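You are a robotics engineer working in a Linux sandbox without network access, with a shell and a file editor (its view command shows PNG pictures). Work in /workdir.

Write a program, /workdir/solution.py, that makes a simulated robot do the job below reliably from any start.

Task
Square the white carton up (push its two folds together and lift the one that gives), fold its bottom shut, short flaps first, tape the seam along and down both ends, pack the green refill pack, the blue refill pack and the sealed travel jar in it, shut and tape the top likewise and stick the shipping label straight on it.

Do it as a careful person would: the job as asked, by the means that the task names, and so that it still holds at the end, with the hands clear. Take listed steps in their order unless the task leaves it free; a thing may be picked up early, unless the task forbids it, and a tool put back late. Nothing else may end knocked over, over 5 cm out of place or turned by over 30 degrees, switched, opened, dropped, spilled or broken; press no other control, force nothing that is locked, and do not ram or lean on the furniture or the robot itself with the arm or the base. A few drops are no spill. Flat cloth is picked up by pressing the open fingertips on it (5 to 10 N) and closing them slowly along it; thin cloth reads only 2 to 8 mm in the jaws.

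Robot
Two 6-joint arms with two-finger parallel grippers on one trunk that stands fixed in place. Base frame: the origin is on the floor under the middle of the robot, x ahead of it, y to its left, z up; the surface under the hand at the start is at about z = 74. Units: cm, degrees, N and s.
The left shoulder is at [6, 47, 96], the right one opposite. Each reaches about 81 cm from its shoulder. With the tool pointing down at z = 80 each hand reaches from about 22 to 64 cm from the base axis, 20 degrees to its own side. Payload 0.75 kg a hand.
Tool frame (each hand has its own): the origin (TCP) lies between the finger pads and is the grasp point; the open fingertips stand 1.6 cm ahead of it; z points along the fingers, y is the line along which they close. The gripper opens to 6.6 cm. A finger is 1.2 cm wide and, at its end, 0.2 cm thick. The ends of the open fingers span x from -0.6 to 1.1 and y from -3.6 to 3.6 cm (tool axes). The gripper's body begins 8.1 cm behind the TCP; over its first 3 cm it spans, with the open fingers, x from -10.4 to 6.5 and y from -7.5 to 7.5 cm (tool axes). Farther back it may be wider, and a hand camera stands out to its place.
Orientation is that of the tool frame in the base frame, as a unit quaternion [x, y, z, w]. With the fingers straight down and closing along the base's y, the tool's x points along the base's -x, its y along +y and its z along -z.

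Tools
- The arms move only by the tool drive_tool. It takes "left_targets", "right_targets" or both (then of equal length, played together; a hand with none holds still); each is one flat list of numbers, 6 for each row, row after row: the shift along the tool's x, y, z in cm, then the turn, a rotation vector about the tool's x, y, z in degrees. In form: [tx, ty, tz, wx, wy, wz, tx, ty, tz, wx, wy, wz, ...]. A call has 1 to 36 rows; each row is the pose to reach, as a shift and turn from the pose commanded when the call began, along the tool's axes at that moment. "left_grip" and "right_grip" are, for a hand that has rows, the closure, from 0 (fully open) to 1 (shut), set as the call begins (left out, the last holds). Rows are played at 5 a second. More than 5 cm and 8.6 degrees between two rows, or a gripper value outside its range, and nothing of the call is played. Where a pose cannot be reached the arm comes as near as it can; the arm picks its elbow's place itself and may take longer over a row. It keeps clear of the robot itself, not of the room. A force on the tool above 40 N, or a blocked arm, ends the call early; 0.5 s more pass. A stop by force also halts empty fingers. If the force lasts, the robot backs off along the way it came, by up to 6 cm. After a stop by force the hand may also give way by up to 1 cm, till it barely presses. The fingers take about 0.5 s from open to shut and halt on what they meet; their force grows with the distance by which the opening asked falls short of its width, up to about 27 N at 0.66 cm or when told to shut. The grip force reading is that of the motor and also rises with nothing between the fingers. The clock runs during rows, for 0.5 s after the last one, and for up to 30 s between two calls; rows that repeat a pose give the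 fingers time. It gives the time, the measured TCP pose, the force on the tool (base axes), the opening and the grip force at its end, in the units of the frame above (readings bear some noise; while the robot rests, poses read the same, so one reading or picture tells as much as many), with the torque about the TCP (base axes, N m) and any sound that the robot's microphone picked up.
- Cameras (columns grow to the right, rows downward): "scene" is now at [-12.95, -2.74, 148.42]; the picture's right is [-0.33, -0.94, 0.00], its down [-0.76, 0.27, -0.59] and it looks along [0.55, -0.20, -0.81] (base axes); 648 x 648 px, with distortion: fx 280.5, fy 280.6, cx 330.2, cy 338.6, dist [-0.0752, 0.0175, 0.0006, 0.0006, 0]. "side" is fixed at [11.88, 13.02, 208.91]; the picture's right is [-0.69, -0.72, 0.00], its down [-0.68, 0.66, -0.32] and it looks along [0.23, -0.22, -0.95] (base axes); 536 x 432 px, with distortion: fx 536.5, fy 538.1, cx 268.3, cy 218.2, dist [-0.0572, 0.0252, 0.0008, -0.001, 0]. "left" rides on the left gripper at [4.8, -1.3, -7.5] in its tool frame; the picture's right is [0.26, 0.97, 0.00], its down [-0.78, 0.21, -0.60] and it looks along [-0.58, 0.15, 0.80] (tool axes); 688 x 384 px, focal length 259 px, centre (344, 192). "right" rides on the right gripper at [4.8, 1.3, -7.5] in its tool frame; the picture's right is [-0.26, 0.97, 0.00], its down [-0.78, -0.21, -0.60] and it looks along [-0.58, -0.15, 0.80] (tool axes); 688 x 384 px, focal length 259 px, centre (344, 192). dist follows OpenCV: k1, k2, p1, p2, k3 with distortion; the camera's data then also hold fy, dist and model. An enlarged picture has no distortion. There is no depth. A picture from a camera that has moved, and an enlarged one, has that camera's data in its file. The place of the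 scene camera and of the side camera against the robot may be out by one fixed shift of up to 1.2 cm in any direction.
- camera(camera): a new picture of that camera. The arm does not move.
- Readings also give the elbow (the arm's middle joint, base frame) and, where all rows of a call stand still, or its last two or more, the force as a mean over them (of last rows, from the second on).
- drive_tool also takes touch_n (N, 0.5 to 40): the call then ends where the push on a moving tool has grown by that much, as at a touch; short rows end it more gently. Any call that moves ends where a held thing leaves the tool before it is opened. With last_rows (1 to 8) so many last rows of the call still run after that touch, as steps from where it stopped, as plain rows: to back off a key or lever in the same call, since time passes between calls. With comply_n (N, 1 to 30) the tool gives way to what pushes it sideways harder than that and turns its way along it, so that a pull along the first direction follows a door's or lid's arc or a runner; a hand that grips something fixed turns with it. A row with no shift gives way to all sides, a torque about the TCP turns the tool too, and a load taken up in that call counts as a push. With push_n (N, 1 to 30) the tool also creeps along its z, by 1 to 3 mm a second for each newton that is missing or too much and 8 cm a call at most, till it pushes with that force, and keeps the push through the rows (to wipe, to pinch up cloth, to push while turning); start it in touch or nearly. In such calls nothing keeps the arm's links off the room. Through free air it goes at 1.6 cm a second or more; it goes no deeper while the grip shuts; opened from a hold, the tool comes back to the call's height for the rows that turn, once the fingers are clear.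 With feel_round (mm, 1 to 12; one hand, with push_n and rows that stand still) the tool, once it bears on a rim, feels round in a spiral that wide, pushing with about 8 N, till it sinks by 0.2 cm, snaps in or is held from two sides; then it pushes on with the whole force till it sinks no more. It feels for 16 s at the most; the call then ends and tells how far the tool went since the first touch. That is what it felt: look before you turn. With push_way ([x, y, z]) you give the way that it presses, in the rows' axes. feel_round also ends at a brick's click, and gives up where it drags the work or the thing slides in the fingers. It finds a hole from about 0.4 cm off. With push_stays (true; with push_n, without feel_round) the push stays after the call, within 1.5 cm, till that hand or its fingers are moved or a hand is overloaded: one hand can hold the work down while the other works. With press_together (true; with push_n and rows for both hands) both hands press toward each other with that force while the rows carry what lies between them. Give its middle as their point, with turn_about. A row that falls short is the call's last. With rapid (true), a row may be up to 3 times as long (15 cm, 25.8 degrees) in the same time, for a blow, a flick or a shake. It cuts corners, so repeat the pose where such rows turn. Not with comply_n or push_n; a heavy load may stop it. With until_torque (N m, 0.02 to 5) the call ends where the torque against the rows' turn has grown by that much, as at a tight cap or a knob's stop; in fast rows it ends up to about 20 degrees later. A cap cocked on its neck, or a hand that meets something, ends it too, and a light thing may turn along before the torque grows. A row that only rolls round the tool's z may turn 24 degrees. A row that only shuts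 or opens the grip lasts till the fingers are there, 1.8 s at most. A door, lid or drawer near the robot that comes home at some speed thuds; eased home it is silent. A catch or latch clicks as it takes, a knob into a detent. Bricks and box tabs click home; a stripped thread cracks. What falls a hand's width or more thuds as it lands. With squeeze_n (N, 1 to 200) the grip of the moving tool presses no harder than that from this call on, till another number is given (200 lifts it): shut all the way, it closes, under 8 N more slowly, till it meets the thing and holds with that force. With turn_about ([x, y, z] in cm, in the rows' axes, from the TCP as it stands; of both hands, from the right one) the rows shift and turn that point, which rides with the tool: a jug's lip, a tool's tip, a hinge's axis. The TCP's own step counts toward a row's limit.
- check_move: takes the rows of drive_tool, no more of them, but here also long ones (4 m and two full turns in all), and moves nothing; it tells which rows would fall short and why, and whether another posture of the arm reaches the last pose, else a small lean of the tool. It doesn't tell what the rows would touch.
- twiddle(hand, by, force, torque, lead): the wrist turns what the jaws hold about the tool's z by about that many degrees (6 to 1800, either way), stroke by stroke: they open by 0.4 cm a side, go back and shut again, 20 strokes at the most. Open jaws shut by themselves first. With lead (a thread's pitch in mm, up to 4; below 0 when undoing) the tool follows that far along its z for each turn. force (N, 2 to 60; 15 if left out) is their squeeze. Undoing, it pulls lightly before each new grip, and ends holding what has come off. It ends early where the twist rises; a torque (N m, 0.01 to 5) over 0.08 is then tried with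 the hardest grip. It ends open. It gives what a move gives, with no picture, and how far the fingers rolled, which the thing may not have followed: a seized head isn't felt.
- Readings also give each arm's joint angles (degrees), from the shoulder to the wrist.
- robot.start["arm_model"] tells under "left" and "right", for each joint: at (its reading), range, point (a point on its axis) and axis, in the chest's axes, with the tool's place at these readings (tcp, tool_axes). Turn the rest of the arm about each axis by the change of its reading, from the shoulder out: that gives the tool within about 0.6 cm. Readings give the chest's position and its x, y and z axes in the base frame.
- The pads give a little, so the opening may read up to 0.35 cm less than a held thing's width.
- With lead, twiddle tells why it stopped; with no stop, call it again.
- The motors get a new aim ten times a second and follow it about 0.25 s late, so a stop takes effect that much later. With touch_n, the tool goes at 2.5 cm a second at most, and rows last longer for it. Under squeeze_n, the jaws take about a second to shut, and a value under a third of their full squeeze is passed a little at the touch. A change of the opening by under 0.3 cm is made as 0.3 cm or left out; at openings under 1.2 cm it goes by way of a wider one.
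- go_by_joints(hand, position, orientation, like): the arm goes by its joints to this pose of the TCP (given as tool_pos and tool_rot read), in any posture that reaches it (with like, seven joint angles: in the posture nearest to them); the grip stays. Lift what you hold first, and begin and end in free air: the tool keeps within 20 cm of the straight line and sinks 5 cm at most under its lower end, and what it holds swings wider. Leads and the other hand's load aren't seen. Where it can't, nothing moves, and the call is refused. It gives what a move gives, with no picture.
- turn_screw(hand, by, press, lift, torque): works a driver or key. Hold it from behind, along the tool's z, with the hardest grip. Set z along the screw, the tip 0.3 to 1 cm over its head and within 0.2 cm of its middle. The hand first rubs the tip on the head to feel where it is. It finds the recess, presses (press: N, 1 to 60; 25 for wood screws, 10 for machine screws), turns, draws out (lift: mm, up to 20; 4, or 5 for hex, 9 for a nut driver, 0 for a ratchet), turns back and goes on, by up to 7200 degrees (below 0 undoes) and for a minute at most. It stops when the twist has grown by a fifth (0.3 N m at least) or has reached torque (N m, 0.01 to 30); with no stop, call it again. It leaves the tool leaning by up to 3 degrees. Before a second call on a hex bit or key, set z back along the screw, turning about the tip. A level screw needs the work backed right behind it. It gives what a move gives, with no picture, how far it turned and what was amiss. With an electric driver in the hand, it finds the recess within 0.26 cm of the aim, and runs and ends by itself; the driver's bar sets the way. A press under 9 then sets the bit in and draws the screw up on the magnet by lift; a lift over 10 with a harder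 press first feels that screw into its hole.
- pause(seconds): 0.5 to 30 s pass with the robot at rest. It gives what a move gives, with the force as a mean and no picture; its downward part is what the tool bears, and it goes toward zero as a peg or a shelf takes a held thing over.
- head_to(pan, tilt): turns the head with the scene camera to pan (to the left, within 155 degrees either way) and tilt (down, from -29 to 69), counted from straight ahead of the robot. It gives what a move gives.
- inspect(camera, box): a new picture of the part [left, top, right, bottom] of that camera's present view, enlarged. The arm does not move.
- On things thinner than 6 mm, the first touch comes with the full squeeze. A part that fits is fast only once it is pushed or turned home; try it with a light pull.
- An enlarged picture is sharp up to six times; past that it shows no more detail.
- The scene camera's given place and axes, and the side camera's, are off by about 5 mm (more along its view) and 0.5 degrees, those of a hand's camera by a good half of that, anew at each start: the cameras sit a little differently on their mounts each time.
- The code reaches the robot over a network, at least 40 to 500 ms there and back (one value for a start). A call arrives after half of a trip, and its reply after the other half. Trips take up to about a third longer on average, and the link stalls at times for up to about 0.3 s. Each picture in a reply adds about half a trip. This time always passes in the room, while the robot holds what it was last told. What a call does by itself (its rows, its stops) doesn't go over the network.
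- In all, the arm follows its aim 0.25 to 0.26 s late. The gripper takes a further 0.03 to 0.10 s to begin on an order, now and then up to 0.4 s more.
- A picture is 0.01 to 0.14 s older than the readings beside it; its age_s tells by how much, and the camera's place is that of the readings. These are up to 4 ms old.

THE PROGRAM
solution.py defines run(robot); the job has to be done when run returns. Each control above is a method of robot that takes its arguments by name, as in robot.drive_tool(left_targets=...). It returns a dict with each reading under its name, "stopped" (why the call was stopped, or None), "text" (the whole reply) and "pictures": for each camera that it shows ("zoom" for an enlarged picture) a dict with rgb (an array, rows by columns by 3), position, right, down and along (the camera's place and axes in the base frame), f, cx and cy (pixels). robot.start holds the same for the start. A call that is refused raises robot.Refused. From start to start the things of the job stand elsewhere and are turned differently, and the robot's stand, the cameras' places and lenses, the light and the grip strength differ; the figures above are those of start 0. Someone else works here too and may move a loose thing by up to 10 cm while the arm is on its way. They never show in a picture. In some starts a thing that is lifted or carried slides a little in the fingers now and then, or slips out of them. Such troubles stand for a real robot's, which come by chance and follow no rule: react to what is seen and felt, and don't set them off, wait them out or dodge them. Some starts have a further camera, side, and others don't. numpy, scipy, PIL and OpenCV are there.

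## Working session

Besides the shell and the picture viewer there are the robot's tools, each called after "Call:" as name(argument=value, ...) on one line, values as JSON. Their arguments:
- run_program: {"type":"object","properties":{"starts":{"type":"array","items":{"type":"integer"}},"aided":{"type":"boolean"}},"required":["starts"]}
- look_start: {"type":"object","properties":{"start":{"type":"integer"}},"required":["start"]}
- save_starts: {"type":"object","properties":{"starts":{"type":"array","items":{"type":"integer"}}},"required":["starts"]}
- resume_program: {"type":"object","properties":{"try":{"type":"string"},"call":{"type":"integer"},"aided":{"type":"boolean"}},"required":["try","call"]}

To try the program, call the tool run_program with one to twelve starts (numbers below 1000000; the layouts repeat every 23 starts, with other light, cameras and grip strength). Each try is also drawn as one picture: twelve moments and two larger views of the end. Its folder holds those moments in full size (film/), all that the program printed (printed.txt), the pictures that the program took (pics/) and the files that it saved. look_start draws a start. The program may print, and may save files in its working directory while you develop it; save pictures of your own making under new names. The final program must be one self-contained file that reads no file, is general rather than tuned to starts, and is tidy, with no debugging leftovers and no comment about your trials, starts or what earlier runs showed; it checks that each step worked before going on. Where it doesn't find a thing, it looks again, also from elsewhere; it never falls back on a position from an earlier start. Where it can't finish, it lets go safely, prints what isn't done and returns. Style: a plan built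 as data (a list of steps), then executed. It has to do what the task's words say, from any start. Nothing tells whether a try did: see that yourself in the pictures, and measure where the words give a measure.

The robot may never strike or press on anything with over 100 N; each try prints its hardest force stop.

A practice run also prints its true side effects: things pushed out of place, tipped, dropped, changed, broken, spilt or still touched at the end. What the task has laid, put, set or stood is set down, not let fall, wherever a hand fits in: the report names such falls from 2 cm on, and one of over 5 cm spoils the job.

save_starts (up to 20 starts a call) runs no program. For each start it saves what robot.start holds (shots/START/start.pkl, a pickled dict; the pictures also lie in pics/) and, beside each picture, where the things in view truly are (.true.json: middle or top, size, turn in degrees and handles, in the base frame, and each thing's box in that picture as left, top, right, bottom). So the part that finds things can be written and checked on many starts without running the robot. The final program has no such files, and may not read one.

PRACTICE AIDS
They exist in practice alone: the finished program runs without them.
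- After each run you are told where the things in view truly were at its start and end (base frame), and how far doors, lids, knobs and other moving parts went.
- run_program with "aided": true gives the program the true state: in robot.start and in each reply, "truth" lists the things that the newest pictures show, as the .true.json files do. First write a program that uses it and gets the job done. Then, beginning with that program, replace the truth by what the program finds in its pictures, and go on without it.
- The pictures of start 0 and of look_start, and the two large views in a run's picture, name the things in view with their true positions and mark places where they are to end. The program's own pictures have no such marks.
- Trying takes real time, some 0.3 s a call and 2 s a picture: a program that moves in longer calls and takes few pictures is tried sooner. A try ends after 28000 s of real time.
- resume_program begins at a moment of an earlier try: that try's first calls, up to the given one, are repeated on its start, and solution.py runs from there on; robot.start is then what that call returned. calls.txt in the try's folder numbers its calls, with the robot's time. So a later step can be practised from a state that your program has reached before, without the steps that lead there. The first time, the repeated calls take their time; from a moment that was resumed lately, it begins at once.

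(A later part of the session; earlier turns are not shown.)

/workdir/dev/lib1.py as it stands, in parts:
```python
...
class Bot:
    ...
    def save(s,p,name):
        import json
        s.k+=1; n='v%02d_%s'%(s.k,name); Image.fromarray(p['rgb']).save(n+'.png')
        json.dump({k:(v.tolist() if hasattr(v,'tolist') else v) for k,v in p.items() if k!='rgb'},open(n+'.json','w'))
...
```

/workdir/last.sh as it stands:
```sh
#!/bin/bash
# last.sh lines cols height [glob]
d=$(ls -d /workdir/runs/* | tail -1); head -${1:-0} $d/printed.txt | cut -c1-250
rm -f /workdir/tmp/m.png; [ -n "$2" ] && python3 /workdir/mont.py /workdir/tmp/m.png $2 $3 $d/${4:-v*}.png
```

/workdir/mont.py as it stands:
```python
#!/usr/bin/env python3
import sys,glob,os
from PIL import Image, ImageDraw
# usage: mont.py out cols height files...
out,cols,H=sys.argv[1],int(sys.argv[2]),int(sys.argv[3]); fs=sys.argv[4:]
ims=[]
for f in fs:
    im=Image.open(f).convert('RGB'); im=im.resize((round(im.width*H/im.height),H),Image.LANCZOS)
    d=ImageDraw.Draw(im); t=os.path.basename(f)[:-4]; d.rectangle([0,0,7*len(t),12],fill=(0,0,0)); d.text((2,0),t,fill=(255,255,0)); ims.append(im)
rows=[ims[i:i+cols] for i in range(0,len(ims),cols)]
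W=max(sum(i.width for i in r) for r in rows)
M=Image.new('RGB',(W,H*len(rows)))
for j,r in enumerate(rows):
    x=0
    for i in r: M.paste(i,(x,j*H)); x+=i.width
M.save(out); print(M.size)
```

Call:
resume_program(try="036_start16", call=185, aided=true)

```text
start 16: the program ran to its end; ended at 283 s after 70 calls; force stops 0; side effects: order box is still touched; order box left bottom is still touched; order box front bottom is still touched; order box front top is still touched; picture: runs/050_start16/film.png
truly, at the start (base frame, cm): white carton middle [40.5, -11.3, 74.2], turned -81.0 degrees; refill pack middle [32.1, 13.5, 76.0], turned -77.0 degrees; white carton inside top [35.1, -12.2, 81.8], turned -81.0 degrees; refill pack middle [44.0, 13.0, 76.0], turned -51.0 degrees; sealed travel jar middle [36.9, 30.3, 79.1], turned 163.0 degrees; shipping label middle [58.4, 15.1, 81.5], turned -108.0 degrees; white carton left bottom flap middle [30.6, -9.3, 74.8], turned to 0.0 degrees (shut 90.0, open 0.0); white carton front bottom flap middle [30.7, -12.8, 74.2], turned to 0.0 degrees (shut 90.0, open 0.0); white carton left wall middle [40.0, -7.8, 74.8], turned to 2.0 degrees (shut 90.0, open 0.0); white carton back bottom flap middle [33.0, -27.6, 75.1], turned to 0.0 degrees (shut 90.0, open 0.0); white carton back wall middle [42.8, -26.1, 75.1], turned to 178.0 degrees (shut 90.0, open 0.0); white carton left top flap middle [49.3, -6.4, 74.8], turned to 0.0 degrees (shut 90.0, open 0.0); white carton front top flap middle [50.3, -9.8, 74.2], turned to 0.0 degrees (shut 90.0, open 0.0); white carton back top flap middle [52.6, -24.6, 75.1], turned to 0.0 degrees (shut 90.0, open 0.0)
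truly, at the end (base frame, cm): white carton middle [20.8, -23.5, 88.6], turned -69.0 degrees; refill pack middle [46.2, 30.3, 76.0], turned -90.0 degrees; white carton inside top [27.7, -21.9, 94.8], turned -69.0 degrees; refill pack middle [54.0, 30.2, 76.0], turned -90.0 degrees; sealed travel jar middle [38.9, 35.2, 79.1], turned 164.0 degrees; shipping label middle [58.4, 15.1, 81.5], turned -108.0 degrees; white carton left bottom flap middle [25.1, -15.1, 95.3], turned to 101.1 degrees (shut 90.0, open 0.0); white carton front bottom flap middle [20.1, -25.3, 98.3], turned to -2.7 degrees (shut 90.0, open 0.0); white carton back bottom flap middle [34.7, -20.4, 99.9], turned to 1.4 degrees (shut 90.0, open 0.0); white carton left wall middle [24.1, -10.7, 91.0], turned to 88.7 degrees (shut 90.0, open 0.0); white carton right bottom flap middle [30.4, -29.3, 95.1], turned to 70.7 degrees (shut 90.0, open 0.0); white carton back wall middle [35.3, -18.7, 90.2], turned to 91.3 degrees (shut 90.0, open 0.0); white carton front top flap middle [21.1, -21.9, 78.9], turned to -3.1 degrees (shut 90.0, open 0.0); white carton right wall middle [32.0, -31.5, 87.8], turned to 88.7 degrees (shut 90.0, open 0.0); white carton left top flap middle [24.7, -9.2, 81.7], turned to 1.3 degrees (shut 90.0, open 0.0); white carton back top flap middle [35.7, -17.0, 80.5], turned to 1.1 degrees (shut 90.0, open 0.0)
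truly, parts that move: white carton left bottom flap turns from 90 (shut) to 0 (open) degrees: 0 at the start, 0 to 113.1 on the way, 101.1 at the end; white carton front bottom flap turns from 90 (shut) to 0 (open) degrees: 0 at the start, -4.1 to 2.7 on the way, -2.7 at the end; white carton left wall turns from 90 (shut) to 0 (open) degrees: 2 at the start, 2 to 92.5 on the way, 88.7 at the end; white carton back bottom flap turns from 90 (shut) to 0 (open) degrees: 0 at the start, -7.8 to 6.1 on the way, 1.4 at the end; white carton back wall turns from 90 (shut) to 0 (open) degrees: 178 at the start, 87.5 to 178 on the way, 91.3 at the end; white carton left top flap turns from 90 (shut) to 0 (open) degrees: 0 at the start, 0 to 1.5 on the way, 1.3 at the end; white carton front top flap turns from 90 (shut) to 0 (open) degrees: 0 at the start, -14.9 to 12.7 on the way, -3.1 at the end; white carton back top flap turns from 90 (shut) to 0 (open) degrees: 0 at the start, -1.7 to 8.5 on the way, 1.1 at the end
.8 r [ 40.5  -23.77  93.44] err [-0.33  0.36  0.4 ] [ 1.1  1.4 -0.4] F [-4.9, -1.7, 13.1] T [-0.75, 1.05, 0.38] w 0.45 q [  17    3  129   79   38 -111]
    box [ 34.45 -15.75  87.6 ] u [-0.28 -0.96 -0.01] yaw -106 v [-0.    0.01 -1.  ] {'bbf': -3, 'btf': 8, 'bw': 88, 'fbf': 3, 'lbf': 95, 'ltf': 2, 'lw': 92, 'rbf': 118, 'rtf': -1, 'rw': 92}
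45 t=258.0 l [30.15 -7.31 96.57] err [-1.37 -0.57  1.14] [-1.3  0.  -1.4] F [-11.8, 12.8, 14.0] T [0.34, -0.65, 0.6] w 6.3 q [ 49  42  65  66  72 -54]
45 t=258.0 r [ 41.35 -24.74  93.39] err [ 0.52 -0.61  0.35] [ 1.3  1.9 -3.2] F [-0.5, -1.7, 11.4] T [-1.38, 0.99, -0.33] w 0.5 q [  16    3  129   80   38 -110]
    box [ 34.35 -15.55  87.6 ] u [-0.28 -0.96 -0.  ] yaw -106 v [-0. -0. -1.] {'bbf': -3, 'btf': 7, 'bw': 88, 'fbf': 1, 'lbf': 108, 'ltf': 2, 'lw': 92, 'rbf': 117, 'rtf': -1, 'rw': 92}
    box [ 35.2 -16.6  87.6] u [-0.3  -0.95  0.  ] yaw -108 v [-0. -0. -1.] {'bbf': -3, 'btf': 5, 'bw': 88, 'fbf': -4, 'ftf': -6, 'lbf': 101, 'lw': 92, 'rbf': 116, 'rtf': -1, 'rw': 92}
near t=264.5 l [29.76 -7.79 93.7 ] err [0.72 1.08 0.36] [ 0.1 -1.9 -1. ] F [-7.7, 28.3, 17.3] T [0.96, 0.26, -1.33] w 0.42 q [ 56  30  85  59  38 -85]
near t=264.5 r [ 41.94 -25.68  93.51] err [ 1.11 -1.55  0.47] [ 1.1  1.  -3.9] F [2.9, -10.9, 13.5] T [-0.36, 1.97, 1.49] w 0.34 q [  14    3  129   80   38 -111]
MARK near 241
TEXT ['stopped in row 13 (right hand): the arm was blocked; the commanded pose is now the measured one']
    box [ 31.25 -18.5   88.1 ] u [-0.28 -0.96  0.  ] yaw -106 v [ 0.1  -0.03 -0.99] {'bbf': 1, 'bw': 88, 'fbf': -1, 'ftf': 12, 'lbf': 102, 'ltf': 1, 'lw': 92, 'rbf': 97, 'rtf': -1, 'rw': 92}
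far t=272.7 l [25.25 -9.7  93.32] err [-3.79 -0.83 -0.02] [-0.1 -1.4 -5.8] F [-0.5, 2.3, 1.7] T [0.11, -0.26, -0.19] w 0.28 q [ 61  31  85  60  38 -86]
far t=272.7 r [ 34.5  -26.01  96.45] err [0. 0. 0.] [0. 0. 0.] F [3.1, 1.1, -3.9] T [0.09, 0.0, -0.06] w 6.61 q [  15  -11  138   70   43 -106]
TEXT ['stopped in row 14 (left hand): the arm was blocked; the commanded pose is now the measured one']
TEXT ['stopped in row 12 (left hand): the arm was blocked; the commanded pose is now the measured one']
across t=280.5 l [ 18.47 -17.4   95.76] err [0. 0. 0.] [0. 0. 0.] F [-1.3, -2.0, -1.0] T [-0.22, 0.22, -0.86] w 1.23 q [ 88  38  67 -50  40  65]
    box [ 28.05 -21.1   89.4 ] u [ 0.35 -0.93 -0.14] yaw -69 v [ 0.05  0.17 -0.98] {'bbf': 1, 'btf': 1, 'bw': 91, 'fbf': -3, 'ftf': -3, 'lbf': 101, 'ltf': 1, 'lw': 89, 'rbf': 71, 'rw': 89}
MARK held 255
```

```bash
cd /workdir; ./last.sh 17 3 400
```

```text
right bottom flap -1 8 mount [-1. -0.  0.]
    box [ 34.1  -12.55  87.6 ] u [ 0.17 -0.99 -0.  ] yaw -80 v [-0. -0. -1.] {'bbf': -8, 'btf': 2, 'bw': 99, 'fbf': 0, 'ftf': -1, 'lbf': 0, 'ltf': 0, 'lw': 81, 'rbf': 50, 'rtf': 0, 'rw': 81}
    box [ 34.85 -12.    87.6 ] u [ 0.11 -0.99 -0.  ] yaw -84 v [-0. -0. -1.] {'bbf': -2, 'btf': 2, 'bw': 93, 'fbf': 0, 'ftf': -2, 'lbf': 0, 'lw': 87, 'rbf': 113, 'rtf': 0, 'rw': 87}
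p2 t=229.8 r [ 33.24 -16.45  92.46] err [-0.06 -0.05 -0.72] [-1.4  0.4  0.1] F [7.2, 10.0, 3.5] T [-0.33, 0.03, 0.01] w 3.3 q [  52   20   90   -7   80 -127]
    box [ 34.55 -12.85  87.6 ] u [ 0.12 -0.99 -0.  ] yaw -83 v [-0. -0. -1.] {'bbf': -2, 'btf': 1, 'bw': 93, 'fbf': 0, 'ftf': -1, 'lbf': 0, 'lw': 87, 'rbf': 59, 'rtf': 0, 'rw': 87}
MARK bent 206
    box [ 34.   -13.65  87.6 ] u [ 0.18 -0.98  0.  ] yaw -80 v [-0. -0. -1.] {'bbf': -1, 'btf': 1, 'bw': 93, 'fbf': 0, 'ftf': -1, 'lbf': 0, 'lw': 87, 'rbf': 120, 'rtf': 0, 'rw': 87}
clamp t=243.8 r [ 43.04 -19.68  93.73] err [ 0.31 -0.    0.69] [ 0.6  1.4 -1.7] F [2.7, 0.2, 14.9] T [-0.88, 0.68, 0.51] w 0.62 q [  16   19  105   62   63 -112]
    box [ 32.2 -15.3  87.6] u [ 0.32 -0.95  0.  ] yaw -71 v [-0. -0. -1.] {'bbf': -3, 'btf': -2, 'bw': 92, 'fbf': 0, 'ftf': 2, 'lbf': 0, 'lw': 88, 'rbf': 119, 'rtf': 0, 'rw': 88}
    box [ 32.15 -14.7   87.5 ] u [-0.16 -0.99 -0.01] yaw -99 v [ 0.03  0.01 -1.  ] {'bbf': -3, 'btf': 3, 'bw': 91, 'fbf': 0, 'ftf': -15, 'lbf': 0, 'lw': 89, 'rbf': 119, 'rtf': -2, 'rw': 89}
MARK clamp 220
    box [ 33.05 -15.    87.75] u [-0.21 -0.98 -0.02] yaw -102 v [ 0.02  0.02 -1.  ] {'bbf': -3, 'btf': 5, 'bw': 89, 'fbf': 0, 'ftf': -7, 'lbf': 113, 'lw': 91, 'rbf': 119, 'rtf': -1, 'rw': 91}
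sweep t=253.8 l [26.86 -6.2  93.33] err [-0.31 -0.17  0.19] [ 0.  -0.4 -0.7] F [0.8, -1.8, 6.5] T [0.0, 0.03, -0.32] w 6.58 q [ 58  26  94  65  35 -89]
sweep t=253.8 r [ 40.5  -23.77  93.44] err [-0.33  0.36  0.4 ] [ 1.1  1.4 -0.4] F [-4.9, -1.7, 13.1] T [-0.75, 1.05, 0.38] w 0.45 q [  17    3  129   79   38 -111]
    box [ 34.45 -15.75  87.6 ] u [-0.28 -0.96 -0.01] yaw -106 v [-0.    0.01 -1.  ] {'bbf': -3, 'btf': 8, 'bw': 88, 'fbf': 3, 'lbf': 95, 'ltf': 2, 'lw': 92, 'rbf': 118, 'rtf': -1, 'rw': 92}
45 t=258.0 l [30.15 -7.31 96.57] err [-1.37 -0.57  1.14] [-1.3  0.  -1.4] F [-11.8, 12.8, 14.0] T [0.34, -0.65, 0.6] w 6.3 q [ 49  42  65  66  72 -54]
45 t=258.0 r [ 41.35 -24.74  93.39] err [ 0.52 -0.61  0.35] [ 1.3  1.9 -3.2] F [-0.5, -1.7, 11.4] T [-1.38, 0.99, -0.33] w 0.5 q [  16    3  129   80   38 -110]
(1200, 800)
```

View /workdir/tmp/m.png

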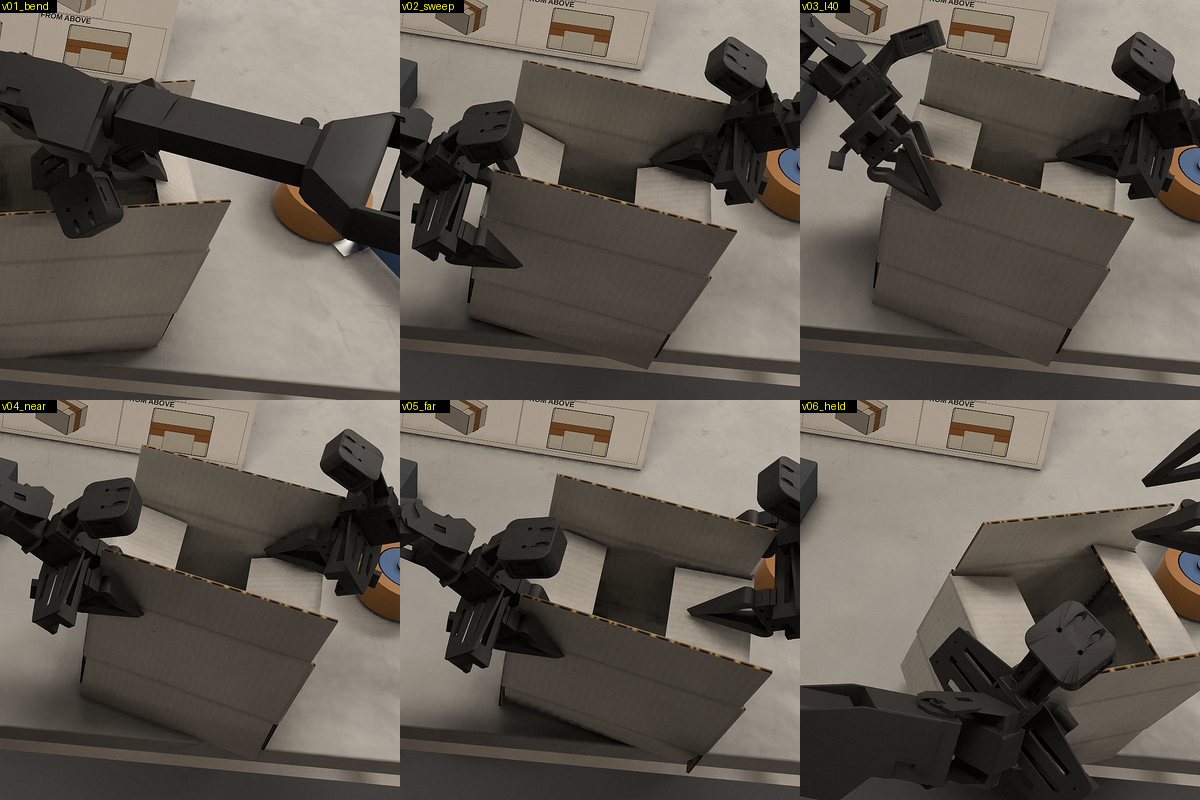

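```bash
cd /workdir; python3 -c "
from PIL import Image
import numpy as np
o=[]
for n in('v02_sweep','v03_l40'):
    a=Image.open('runs/050_start16/%s.png'%n).convert('RGB').crop((0,60,380,440)).resize((760,760),Image.LANCZOS); o.append((255*(np.array(a)/255)**0.6).astype('uint8'))
Image.fromarray(np.hstack(o)).save('tmp/m.png')"
```

```text
(no output)
```

View /workdir/tmp/m.png

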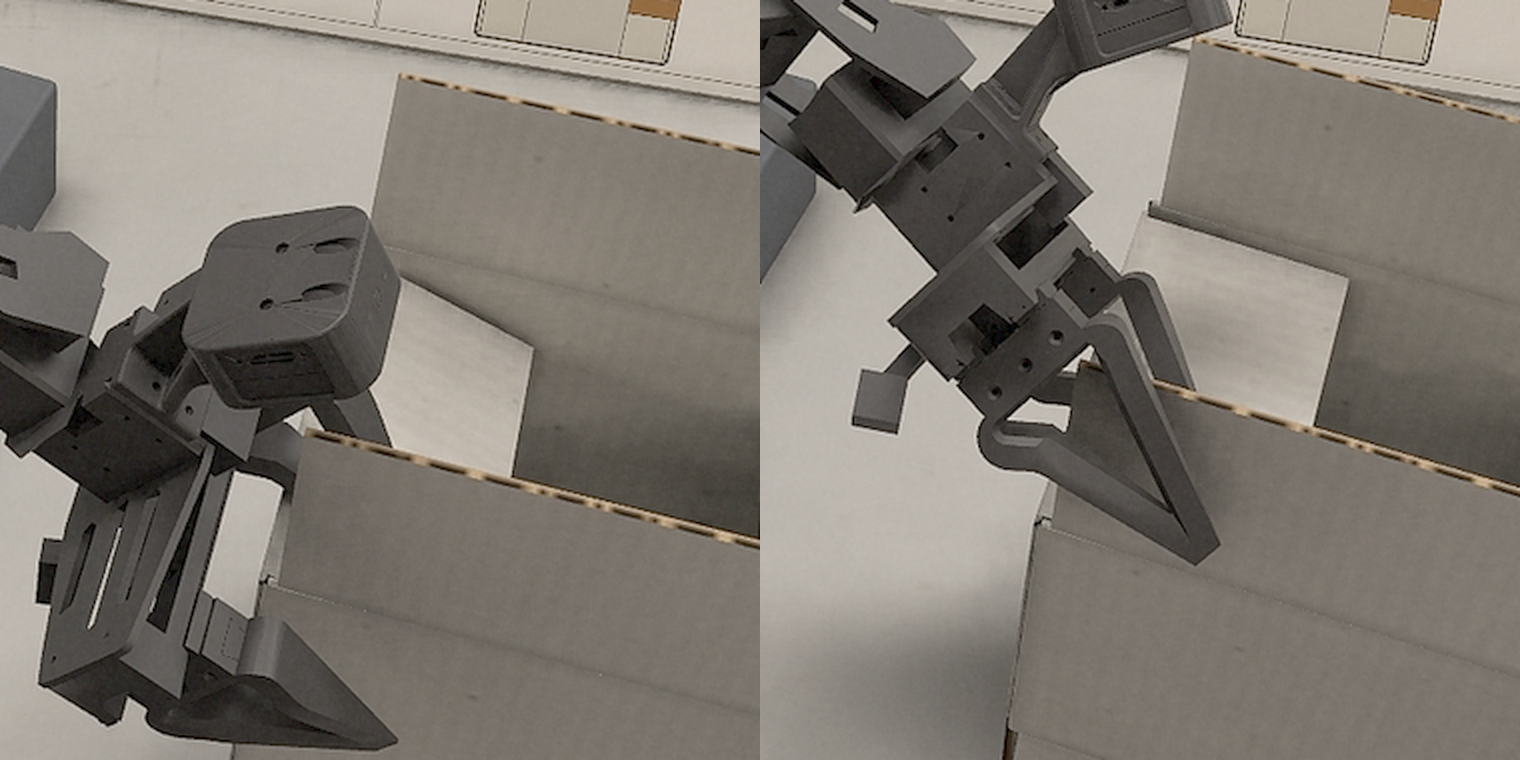

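```bash
cd /workdir; ls; cat dev/lib1.py
```

```text
__pycache__
dev
last.sh
mk.sh
mont.py
pics
res.sh
runs
shots
solution.py
start0
tmp
import numpy as np
from scipy.spatial.transform import Rotation as Rot
np.set_printoptions(precision=2, suppress=True, linewidth=160)
X,Y,Z=np.eye(3)
def unit(v):
    v=np.asarray(v,float); return v/np.linalg.norm(v)
def frame(z,y):
    z=unit(z); y=np.asarray(y,float); y=unit(y-z*(y@z)); return np.column_stack([np.cross(y,z),y,z])
def rot(axis,deg):
    x,y,z=unit(axis); a=np.radians(deg); K=np.array([[0,-z,y],[z,0,-x],[-y,x,0]])
    return np.eye(3)+np.sin(a)*K+(1-np.cos(a))*K@K
def rotvec(R): return np.degrees(Rot.from_matrix(R).as_rotvec())
DOWN=frame(-Z,Y)
SH={'left':np.array([6,47,96.]),'right':np.array([6,-47,96.])}
SG={'left':np.array([-1,1,1,-1,1,-1.]),'right':np.ones(6)}
LO=np.array([-175,-104,2,-175,-105,-175.]); HI=np.array([175,70,178,175,126,175.])
UP,FORE,HAND,BEND=30.594,30.0,19.97,11.31
TOOL=frame(X,Y)
def chain(h,q):
    q=np.array(q,float)*SG[h]
    R=rot(Z,q[0]); e=SH[h]+R@rot(Y,q[1]+BEND)@Z*UP
    R=R@rot(Y,q[1]+q[2]-90); w=e+R@X*FORE
    R=R@rot(X,q[3])@rot(Y,q[4])@rot(X,q[5])
    return e,w,w+R@X*HAND,R@TOOL
def fk(h,q): return chain(h,q)[2:]
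def ik(h,p,R):
    w=np.array(p,float)-R[:,2]*HAND-SH[h]
    r=np.hypot(w[0],w[1]); d=np.hypot(r,w[2]); c=(d*d-UP*UP-FORE*FORE)/(2*UP*FORE)
    if abs(c)>1: return []
    g=np.arccos(c); q0=np.degrees(np.arctan2(w[1],w[0]))
    q1=np.degrees(np.arctan2(r,w[2])-np.arctan2(FORE*np.sin(g),UP+FORE*np.cos(g)))-BEND
    q2=np.degrees(g)+BEND
    M=(rot(Z,q0)@rot(Y,q1+q2-90)).T@R@TOOL.T
    out=[]
    for s in(1,-1):
        q4=s*np.degrees(np.arccos(np.clip(M[0,0],-1,1)))
        q3=np.degrees(np.arctan2(s*M[1,0],-s*M[2,0])); q5=np.degrees(np.arctan2(s*M[0,1],s*M[0,2]))
        out.append(np.array([q0,q1,q2,q3,q4,q5])*SG[h])
    return out
def margin(q): return min((q-LO).min(),(HI-q).min())
import cv2, time
from PIL import Image
def project(p,P):
    P=np.asarray(P,float)-p['position']
    a=P@p['right']/(P@p['along']); b=P@p['down']/(P@p['along'])
    if 'dist' in p:
        k1,k2,p1,p2,k3=p['dist']; r2=a*a+b*b; g=1+k1*r2+k2*r2*r2
        a,b=a*g+2*p1*a*b+p2*(r2+2*a*a), b*g+p1*(r2+2*b*b)+2*p2*a*b
    return np.stack([p['f']*a+p['cx'],p.get('fy',p['f'])*b+p['cy']],-1)
def V(*a): return np.array(a,float)
class Bot:
    def __init__(s,robot):
        s.r=robot; s.last=robot.start; s.cmd={h:s.pose(h) for h in('left','right')}; s.cams=dict(robot.start.get('pictures') or {}); s.tr={}; s.note(robot.start); s.k=0
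    def note(s,r):
        for t in r.get('truth',[]) or []: s.tr[t['name'].replace('white carton ','')]=dict(t,time=r.get('time',s.last['time']))
    def pose(s,h): return np.array(s.last[h+'_tool_pos']),Rot.from_quat(s.last[h+'_tool_rot']).as_matrix()
    def q(s,h): return np.delete(s.last[h+'_joint angles'],2)
    def rows(s,h,path):
        p0,R0=s.cmd[h]
        return [float(x) for p,R in path for x in (*(R0.T@(p-p0)),*rotvec(R0.T@R))]
    def play(s,paths,lg=None,rg=None,**kw):
        N=max(len(p) for p in paths.values())
        paths={h:p+[p[-1]]*(N-len(p)) for h,p in paths.items()}
        for h in paths:
            q=s.q(h)
            for i,(p,R) in enumerate(paths[h]):
                c=ik(h,p,R)
                if not c: raise RuntimeError(('unreachable',h,i,p))
                q=min(c,key=lambda k:np.abs(k-q).sum())
                if margin(q)<0: raise RuntimeError(('limit',h,i,q))
        for a in range(0,N,36):
            args=dict(kw)
            for h in paths: args[h+'_targets']=s.rows(h,paths[h][a:a+36])
            if lg is not None: args['left_grip']=lg
            if rg is not None: args['right_grip']=rg
            s.last=s.r.drive_tool(**args); s.note(s.last)
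            extra=[l for l in s.last['text'].split('\n') if not l.startswith(('stops so far','time','left_','right_','left joints','right joints','chest','head'))]
            extra=[l for l in extra if 'changed by as much' not in l]
            if extra: print('TEXT',extra)
            if s.last['stopped'] or 'out of reach' in s.last['text']:
                for h in paths: s.cmd[h]=s.pose(h)
                break
            for h in paths: s.cmd[h]=paths[h][a:a+36][-1]
        return s.last
    def go(s,left=None,right=None,step=3.0,turn=7.0,hold=0,**kw):
        way={h:w for h,w in(('left',left),('right',right)) if w is not None}
        for h in way:
            if isinstance(way[h],tuple): way[h]=[way[h]]
        n=len(next(iter(way.values()))); paths={h:[] for h in way}; cur={h:s.cmd[h] for h in way}
        for i in range(n):
            tg={h:(np.array(way[h][i][0],float) if way[h][i][0] is not None else cur[h][0], way[h][i][1] if way[h][i][1] is not None else cur[h][1]) for h in way}
            k=max(1,*[int(np.ceil(max(np.linalg.norm(tg[h][0]-cur[h][0])/step,np.linalg.norm(rotvec(cur[h][1].T@tg[h][1]))/turn))) for h in way])
            for h in way:
                w=rotvec(cur[h][1].T@tg[h][1])
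                for j in range(1,k+1):
                    paths[h].append((cur[h][0]+(tg[h][0]-cur[h][0])*j/k, cur[h][1]@Rot.from_rotvec(np.radians(w)*j/k).as_matrix()))
                cur[h]=tg[h]
        for h in way: paths[h]+= [paths[h][-1]]*hold
        return s.play(paths,**kw)
    def by(s,left=None,right=None,**kw):
        return s.go(left=None if left is None else (s.cmd['left'][0]+left,None),right=None if right is None else (s.cmd['right'][0]+right,None),**kw)
    def grip(s,h,g,**kw): return s.go(**{h:(None,None),h[0]+'g':g},hold=4,**kw)
    def rep(s,tag='',hs=('left','right')):
        if isinstance(hs,str): hs=[hs]
        for h in hs:
            p,R=s.pose(h)
            print(tag,'t=%.1f'%s.last['time'],h[0],p,'err',p-s.cmd[h][0],np.round(rotvec(R@s.cmd[h][1].T),1),'F',s.last[h+'_contact_force'],'T',s.last[h+'_ft_torque'],'w',s.last[h+'_width'],'q',np.round(s.q(h)).astype(int))
    def save(s,p,name):
        import json
        s.k+=1; n='v%02d_%s'%(s.k,name); Image.fromarray(p['rgb']).save(n+'.png')
        json.dump({k:(v.tolist() if hasattr(v,'tolist') else v) for k,v in p.items() if k!='rgb'},open(n+'.json','w'))
    def cam(s,c,name=None):
        r=s.r.camera(camera=c); s.note(r); s.cams[c]=r['pictures'][c]
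        if name: s.save(s.cams[c],name)
        return s.cams[c]
    def zoom(s,c,P,half,name=None):
        p=s.cam(c) if c in('left','right') or c not in s.cams else s.cams[c]
        u,v=project(p,P); d=(np.array(P)-p['position'])@p['along']; h=p['f']*half/d
        H,W=p['rgb'].shape[:2]; hw=h*W/H
        u=np.clip(u,hw,W-hw); v=np.clip(v,h,H-h)
        r=s.r.inspect(camera=c,box=[int(max(0,u-hw)),int(max(0,v-h)),int(min(W,u+hw)),int(min(H,v+h))]); s.note(r)
        z=r['pictures']['zoom']
        if name: s.save(z,name)
        return z
    def show(s,*names):
        for n in names:
            t=s.tr.get(n)
            if t: print('    ',n,{k:v for k,v in t.items() if k in('centre','yaw','tilt','handles','now','time','size','pivot')})
    def angles(s):
        print('    ',' '.join('%s=%d'%(''.join(w[:2] if i==0 else w[0] for i,w in enumerate(n.split())),t['now']) for n,t in sorted(s.tr.items()) if 'now' in t and t['time']>=s.last['time']-0.01), [(t['centre'],t['yaw'],t['tilt']) for n,t in s.tr.items() if n=='white carton'])

    def best(s,h,p,R,q=None,home=False):
        q=s.q(h) if q is None else q
        c=[k for k in ik(h,p,R) if margin(k)>0]
        if not c: print('!! no posture',h,p,ik(h,p,R)); raise SystemExit
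        return min(c,key=lambda k:-k[4] if home else np.abs(k-q).sum())
    def jpath(s,h,qs,step=3.0,turn=7.0):
        q=s.best(h,*s.cmd[h]) if abs(s.q(h)[4])>8 else s.q(h); path=[]
        for k in qs:
            S=[fk(h,q+(k-q)*t) for t in np.linspace(0,1,11)]
            n=int(np.ceil(max(1,np.abs(k-q).max()/10,*[10*max(np.linalg.norm(A[0]-B[0])/step,np.linalg.norm(rotvec(A[1].T@B[1]))/turn) for A,B in zip(S,S[1:])])))
            path+=[fk(h,q+(k-q)*j/n) for j in range(1,n+1)]; q=k
        return path
    def jgo(s,left=None,right=None,step=3.0,turn=7.0,**kw):
        return s.play({h:s.jpath(h,[s.best(h,*w,home=True)],step,turn) for h,w in(('left',left),('right',right)) if w is not None},**kw)
    def mark(s,name,**v):
        import pickle
        pickle.dump(dict(n=s.r.n,cmd=s.cmd,tr=s.tr,v=v),open('mark_%s.pkl'%name,'wb')); print('MARK',name,s.r.n)
class Count:
    def __init__(s,r,n=0): s._r=r; s.n=n; s.start=r.start; s.Refused=r.Refused
    def __getattr__(s,k):
        f=getattr(s._r,k)
        def g(**kw):
            s.n+=1; return f(**kw)
        return g
def bot(robot):
    import pickle,base64
    st=pickle.loads(base64.b64decode(RESUME)) if 'RESUME' in globals() else None
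    b=Bot(Count(robot,st['n'] if st else 0)); b.v={}
    if st: b.cmd=st['cmd']; b.tr=st['tr']; b.v=st['v']
    return b
```

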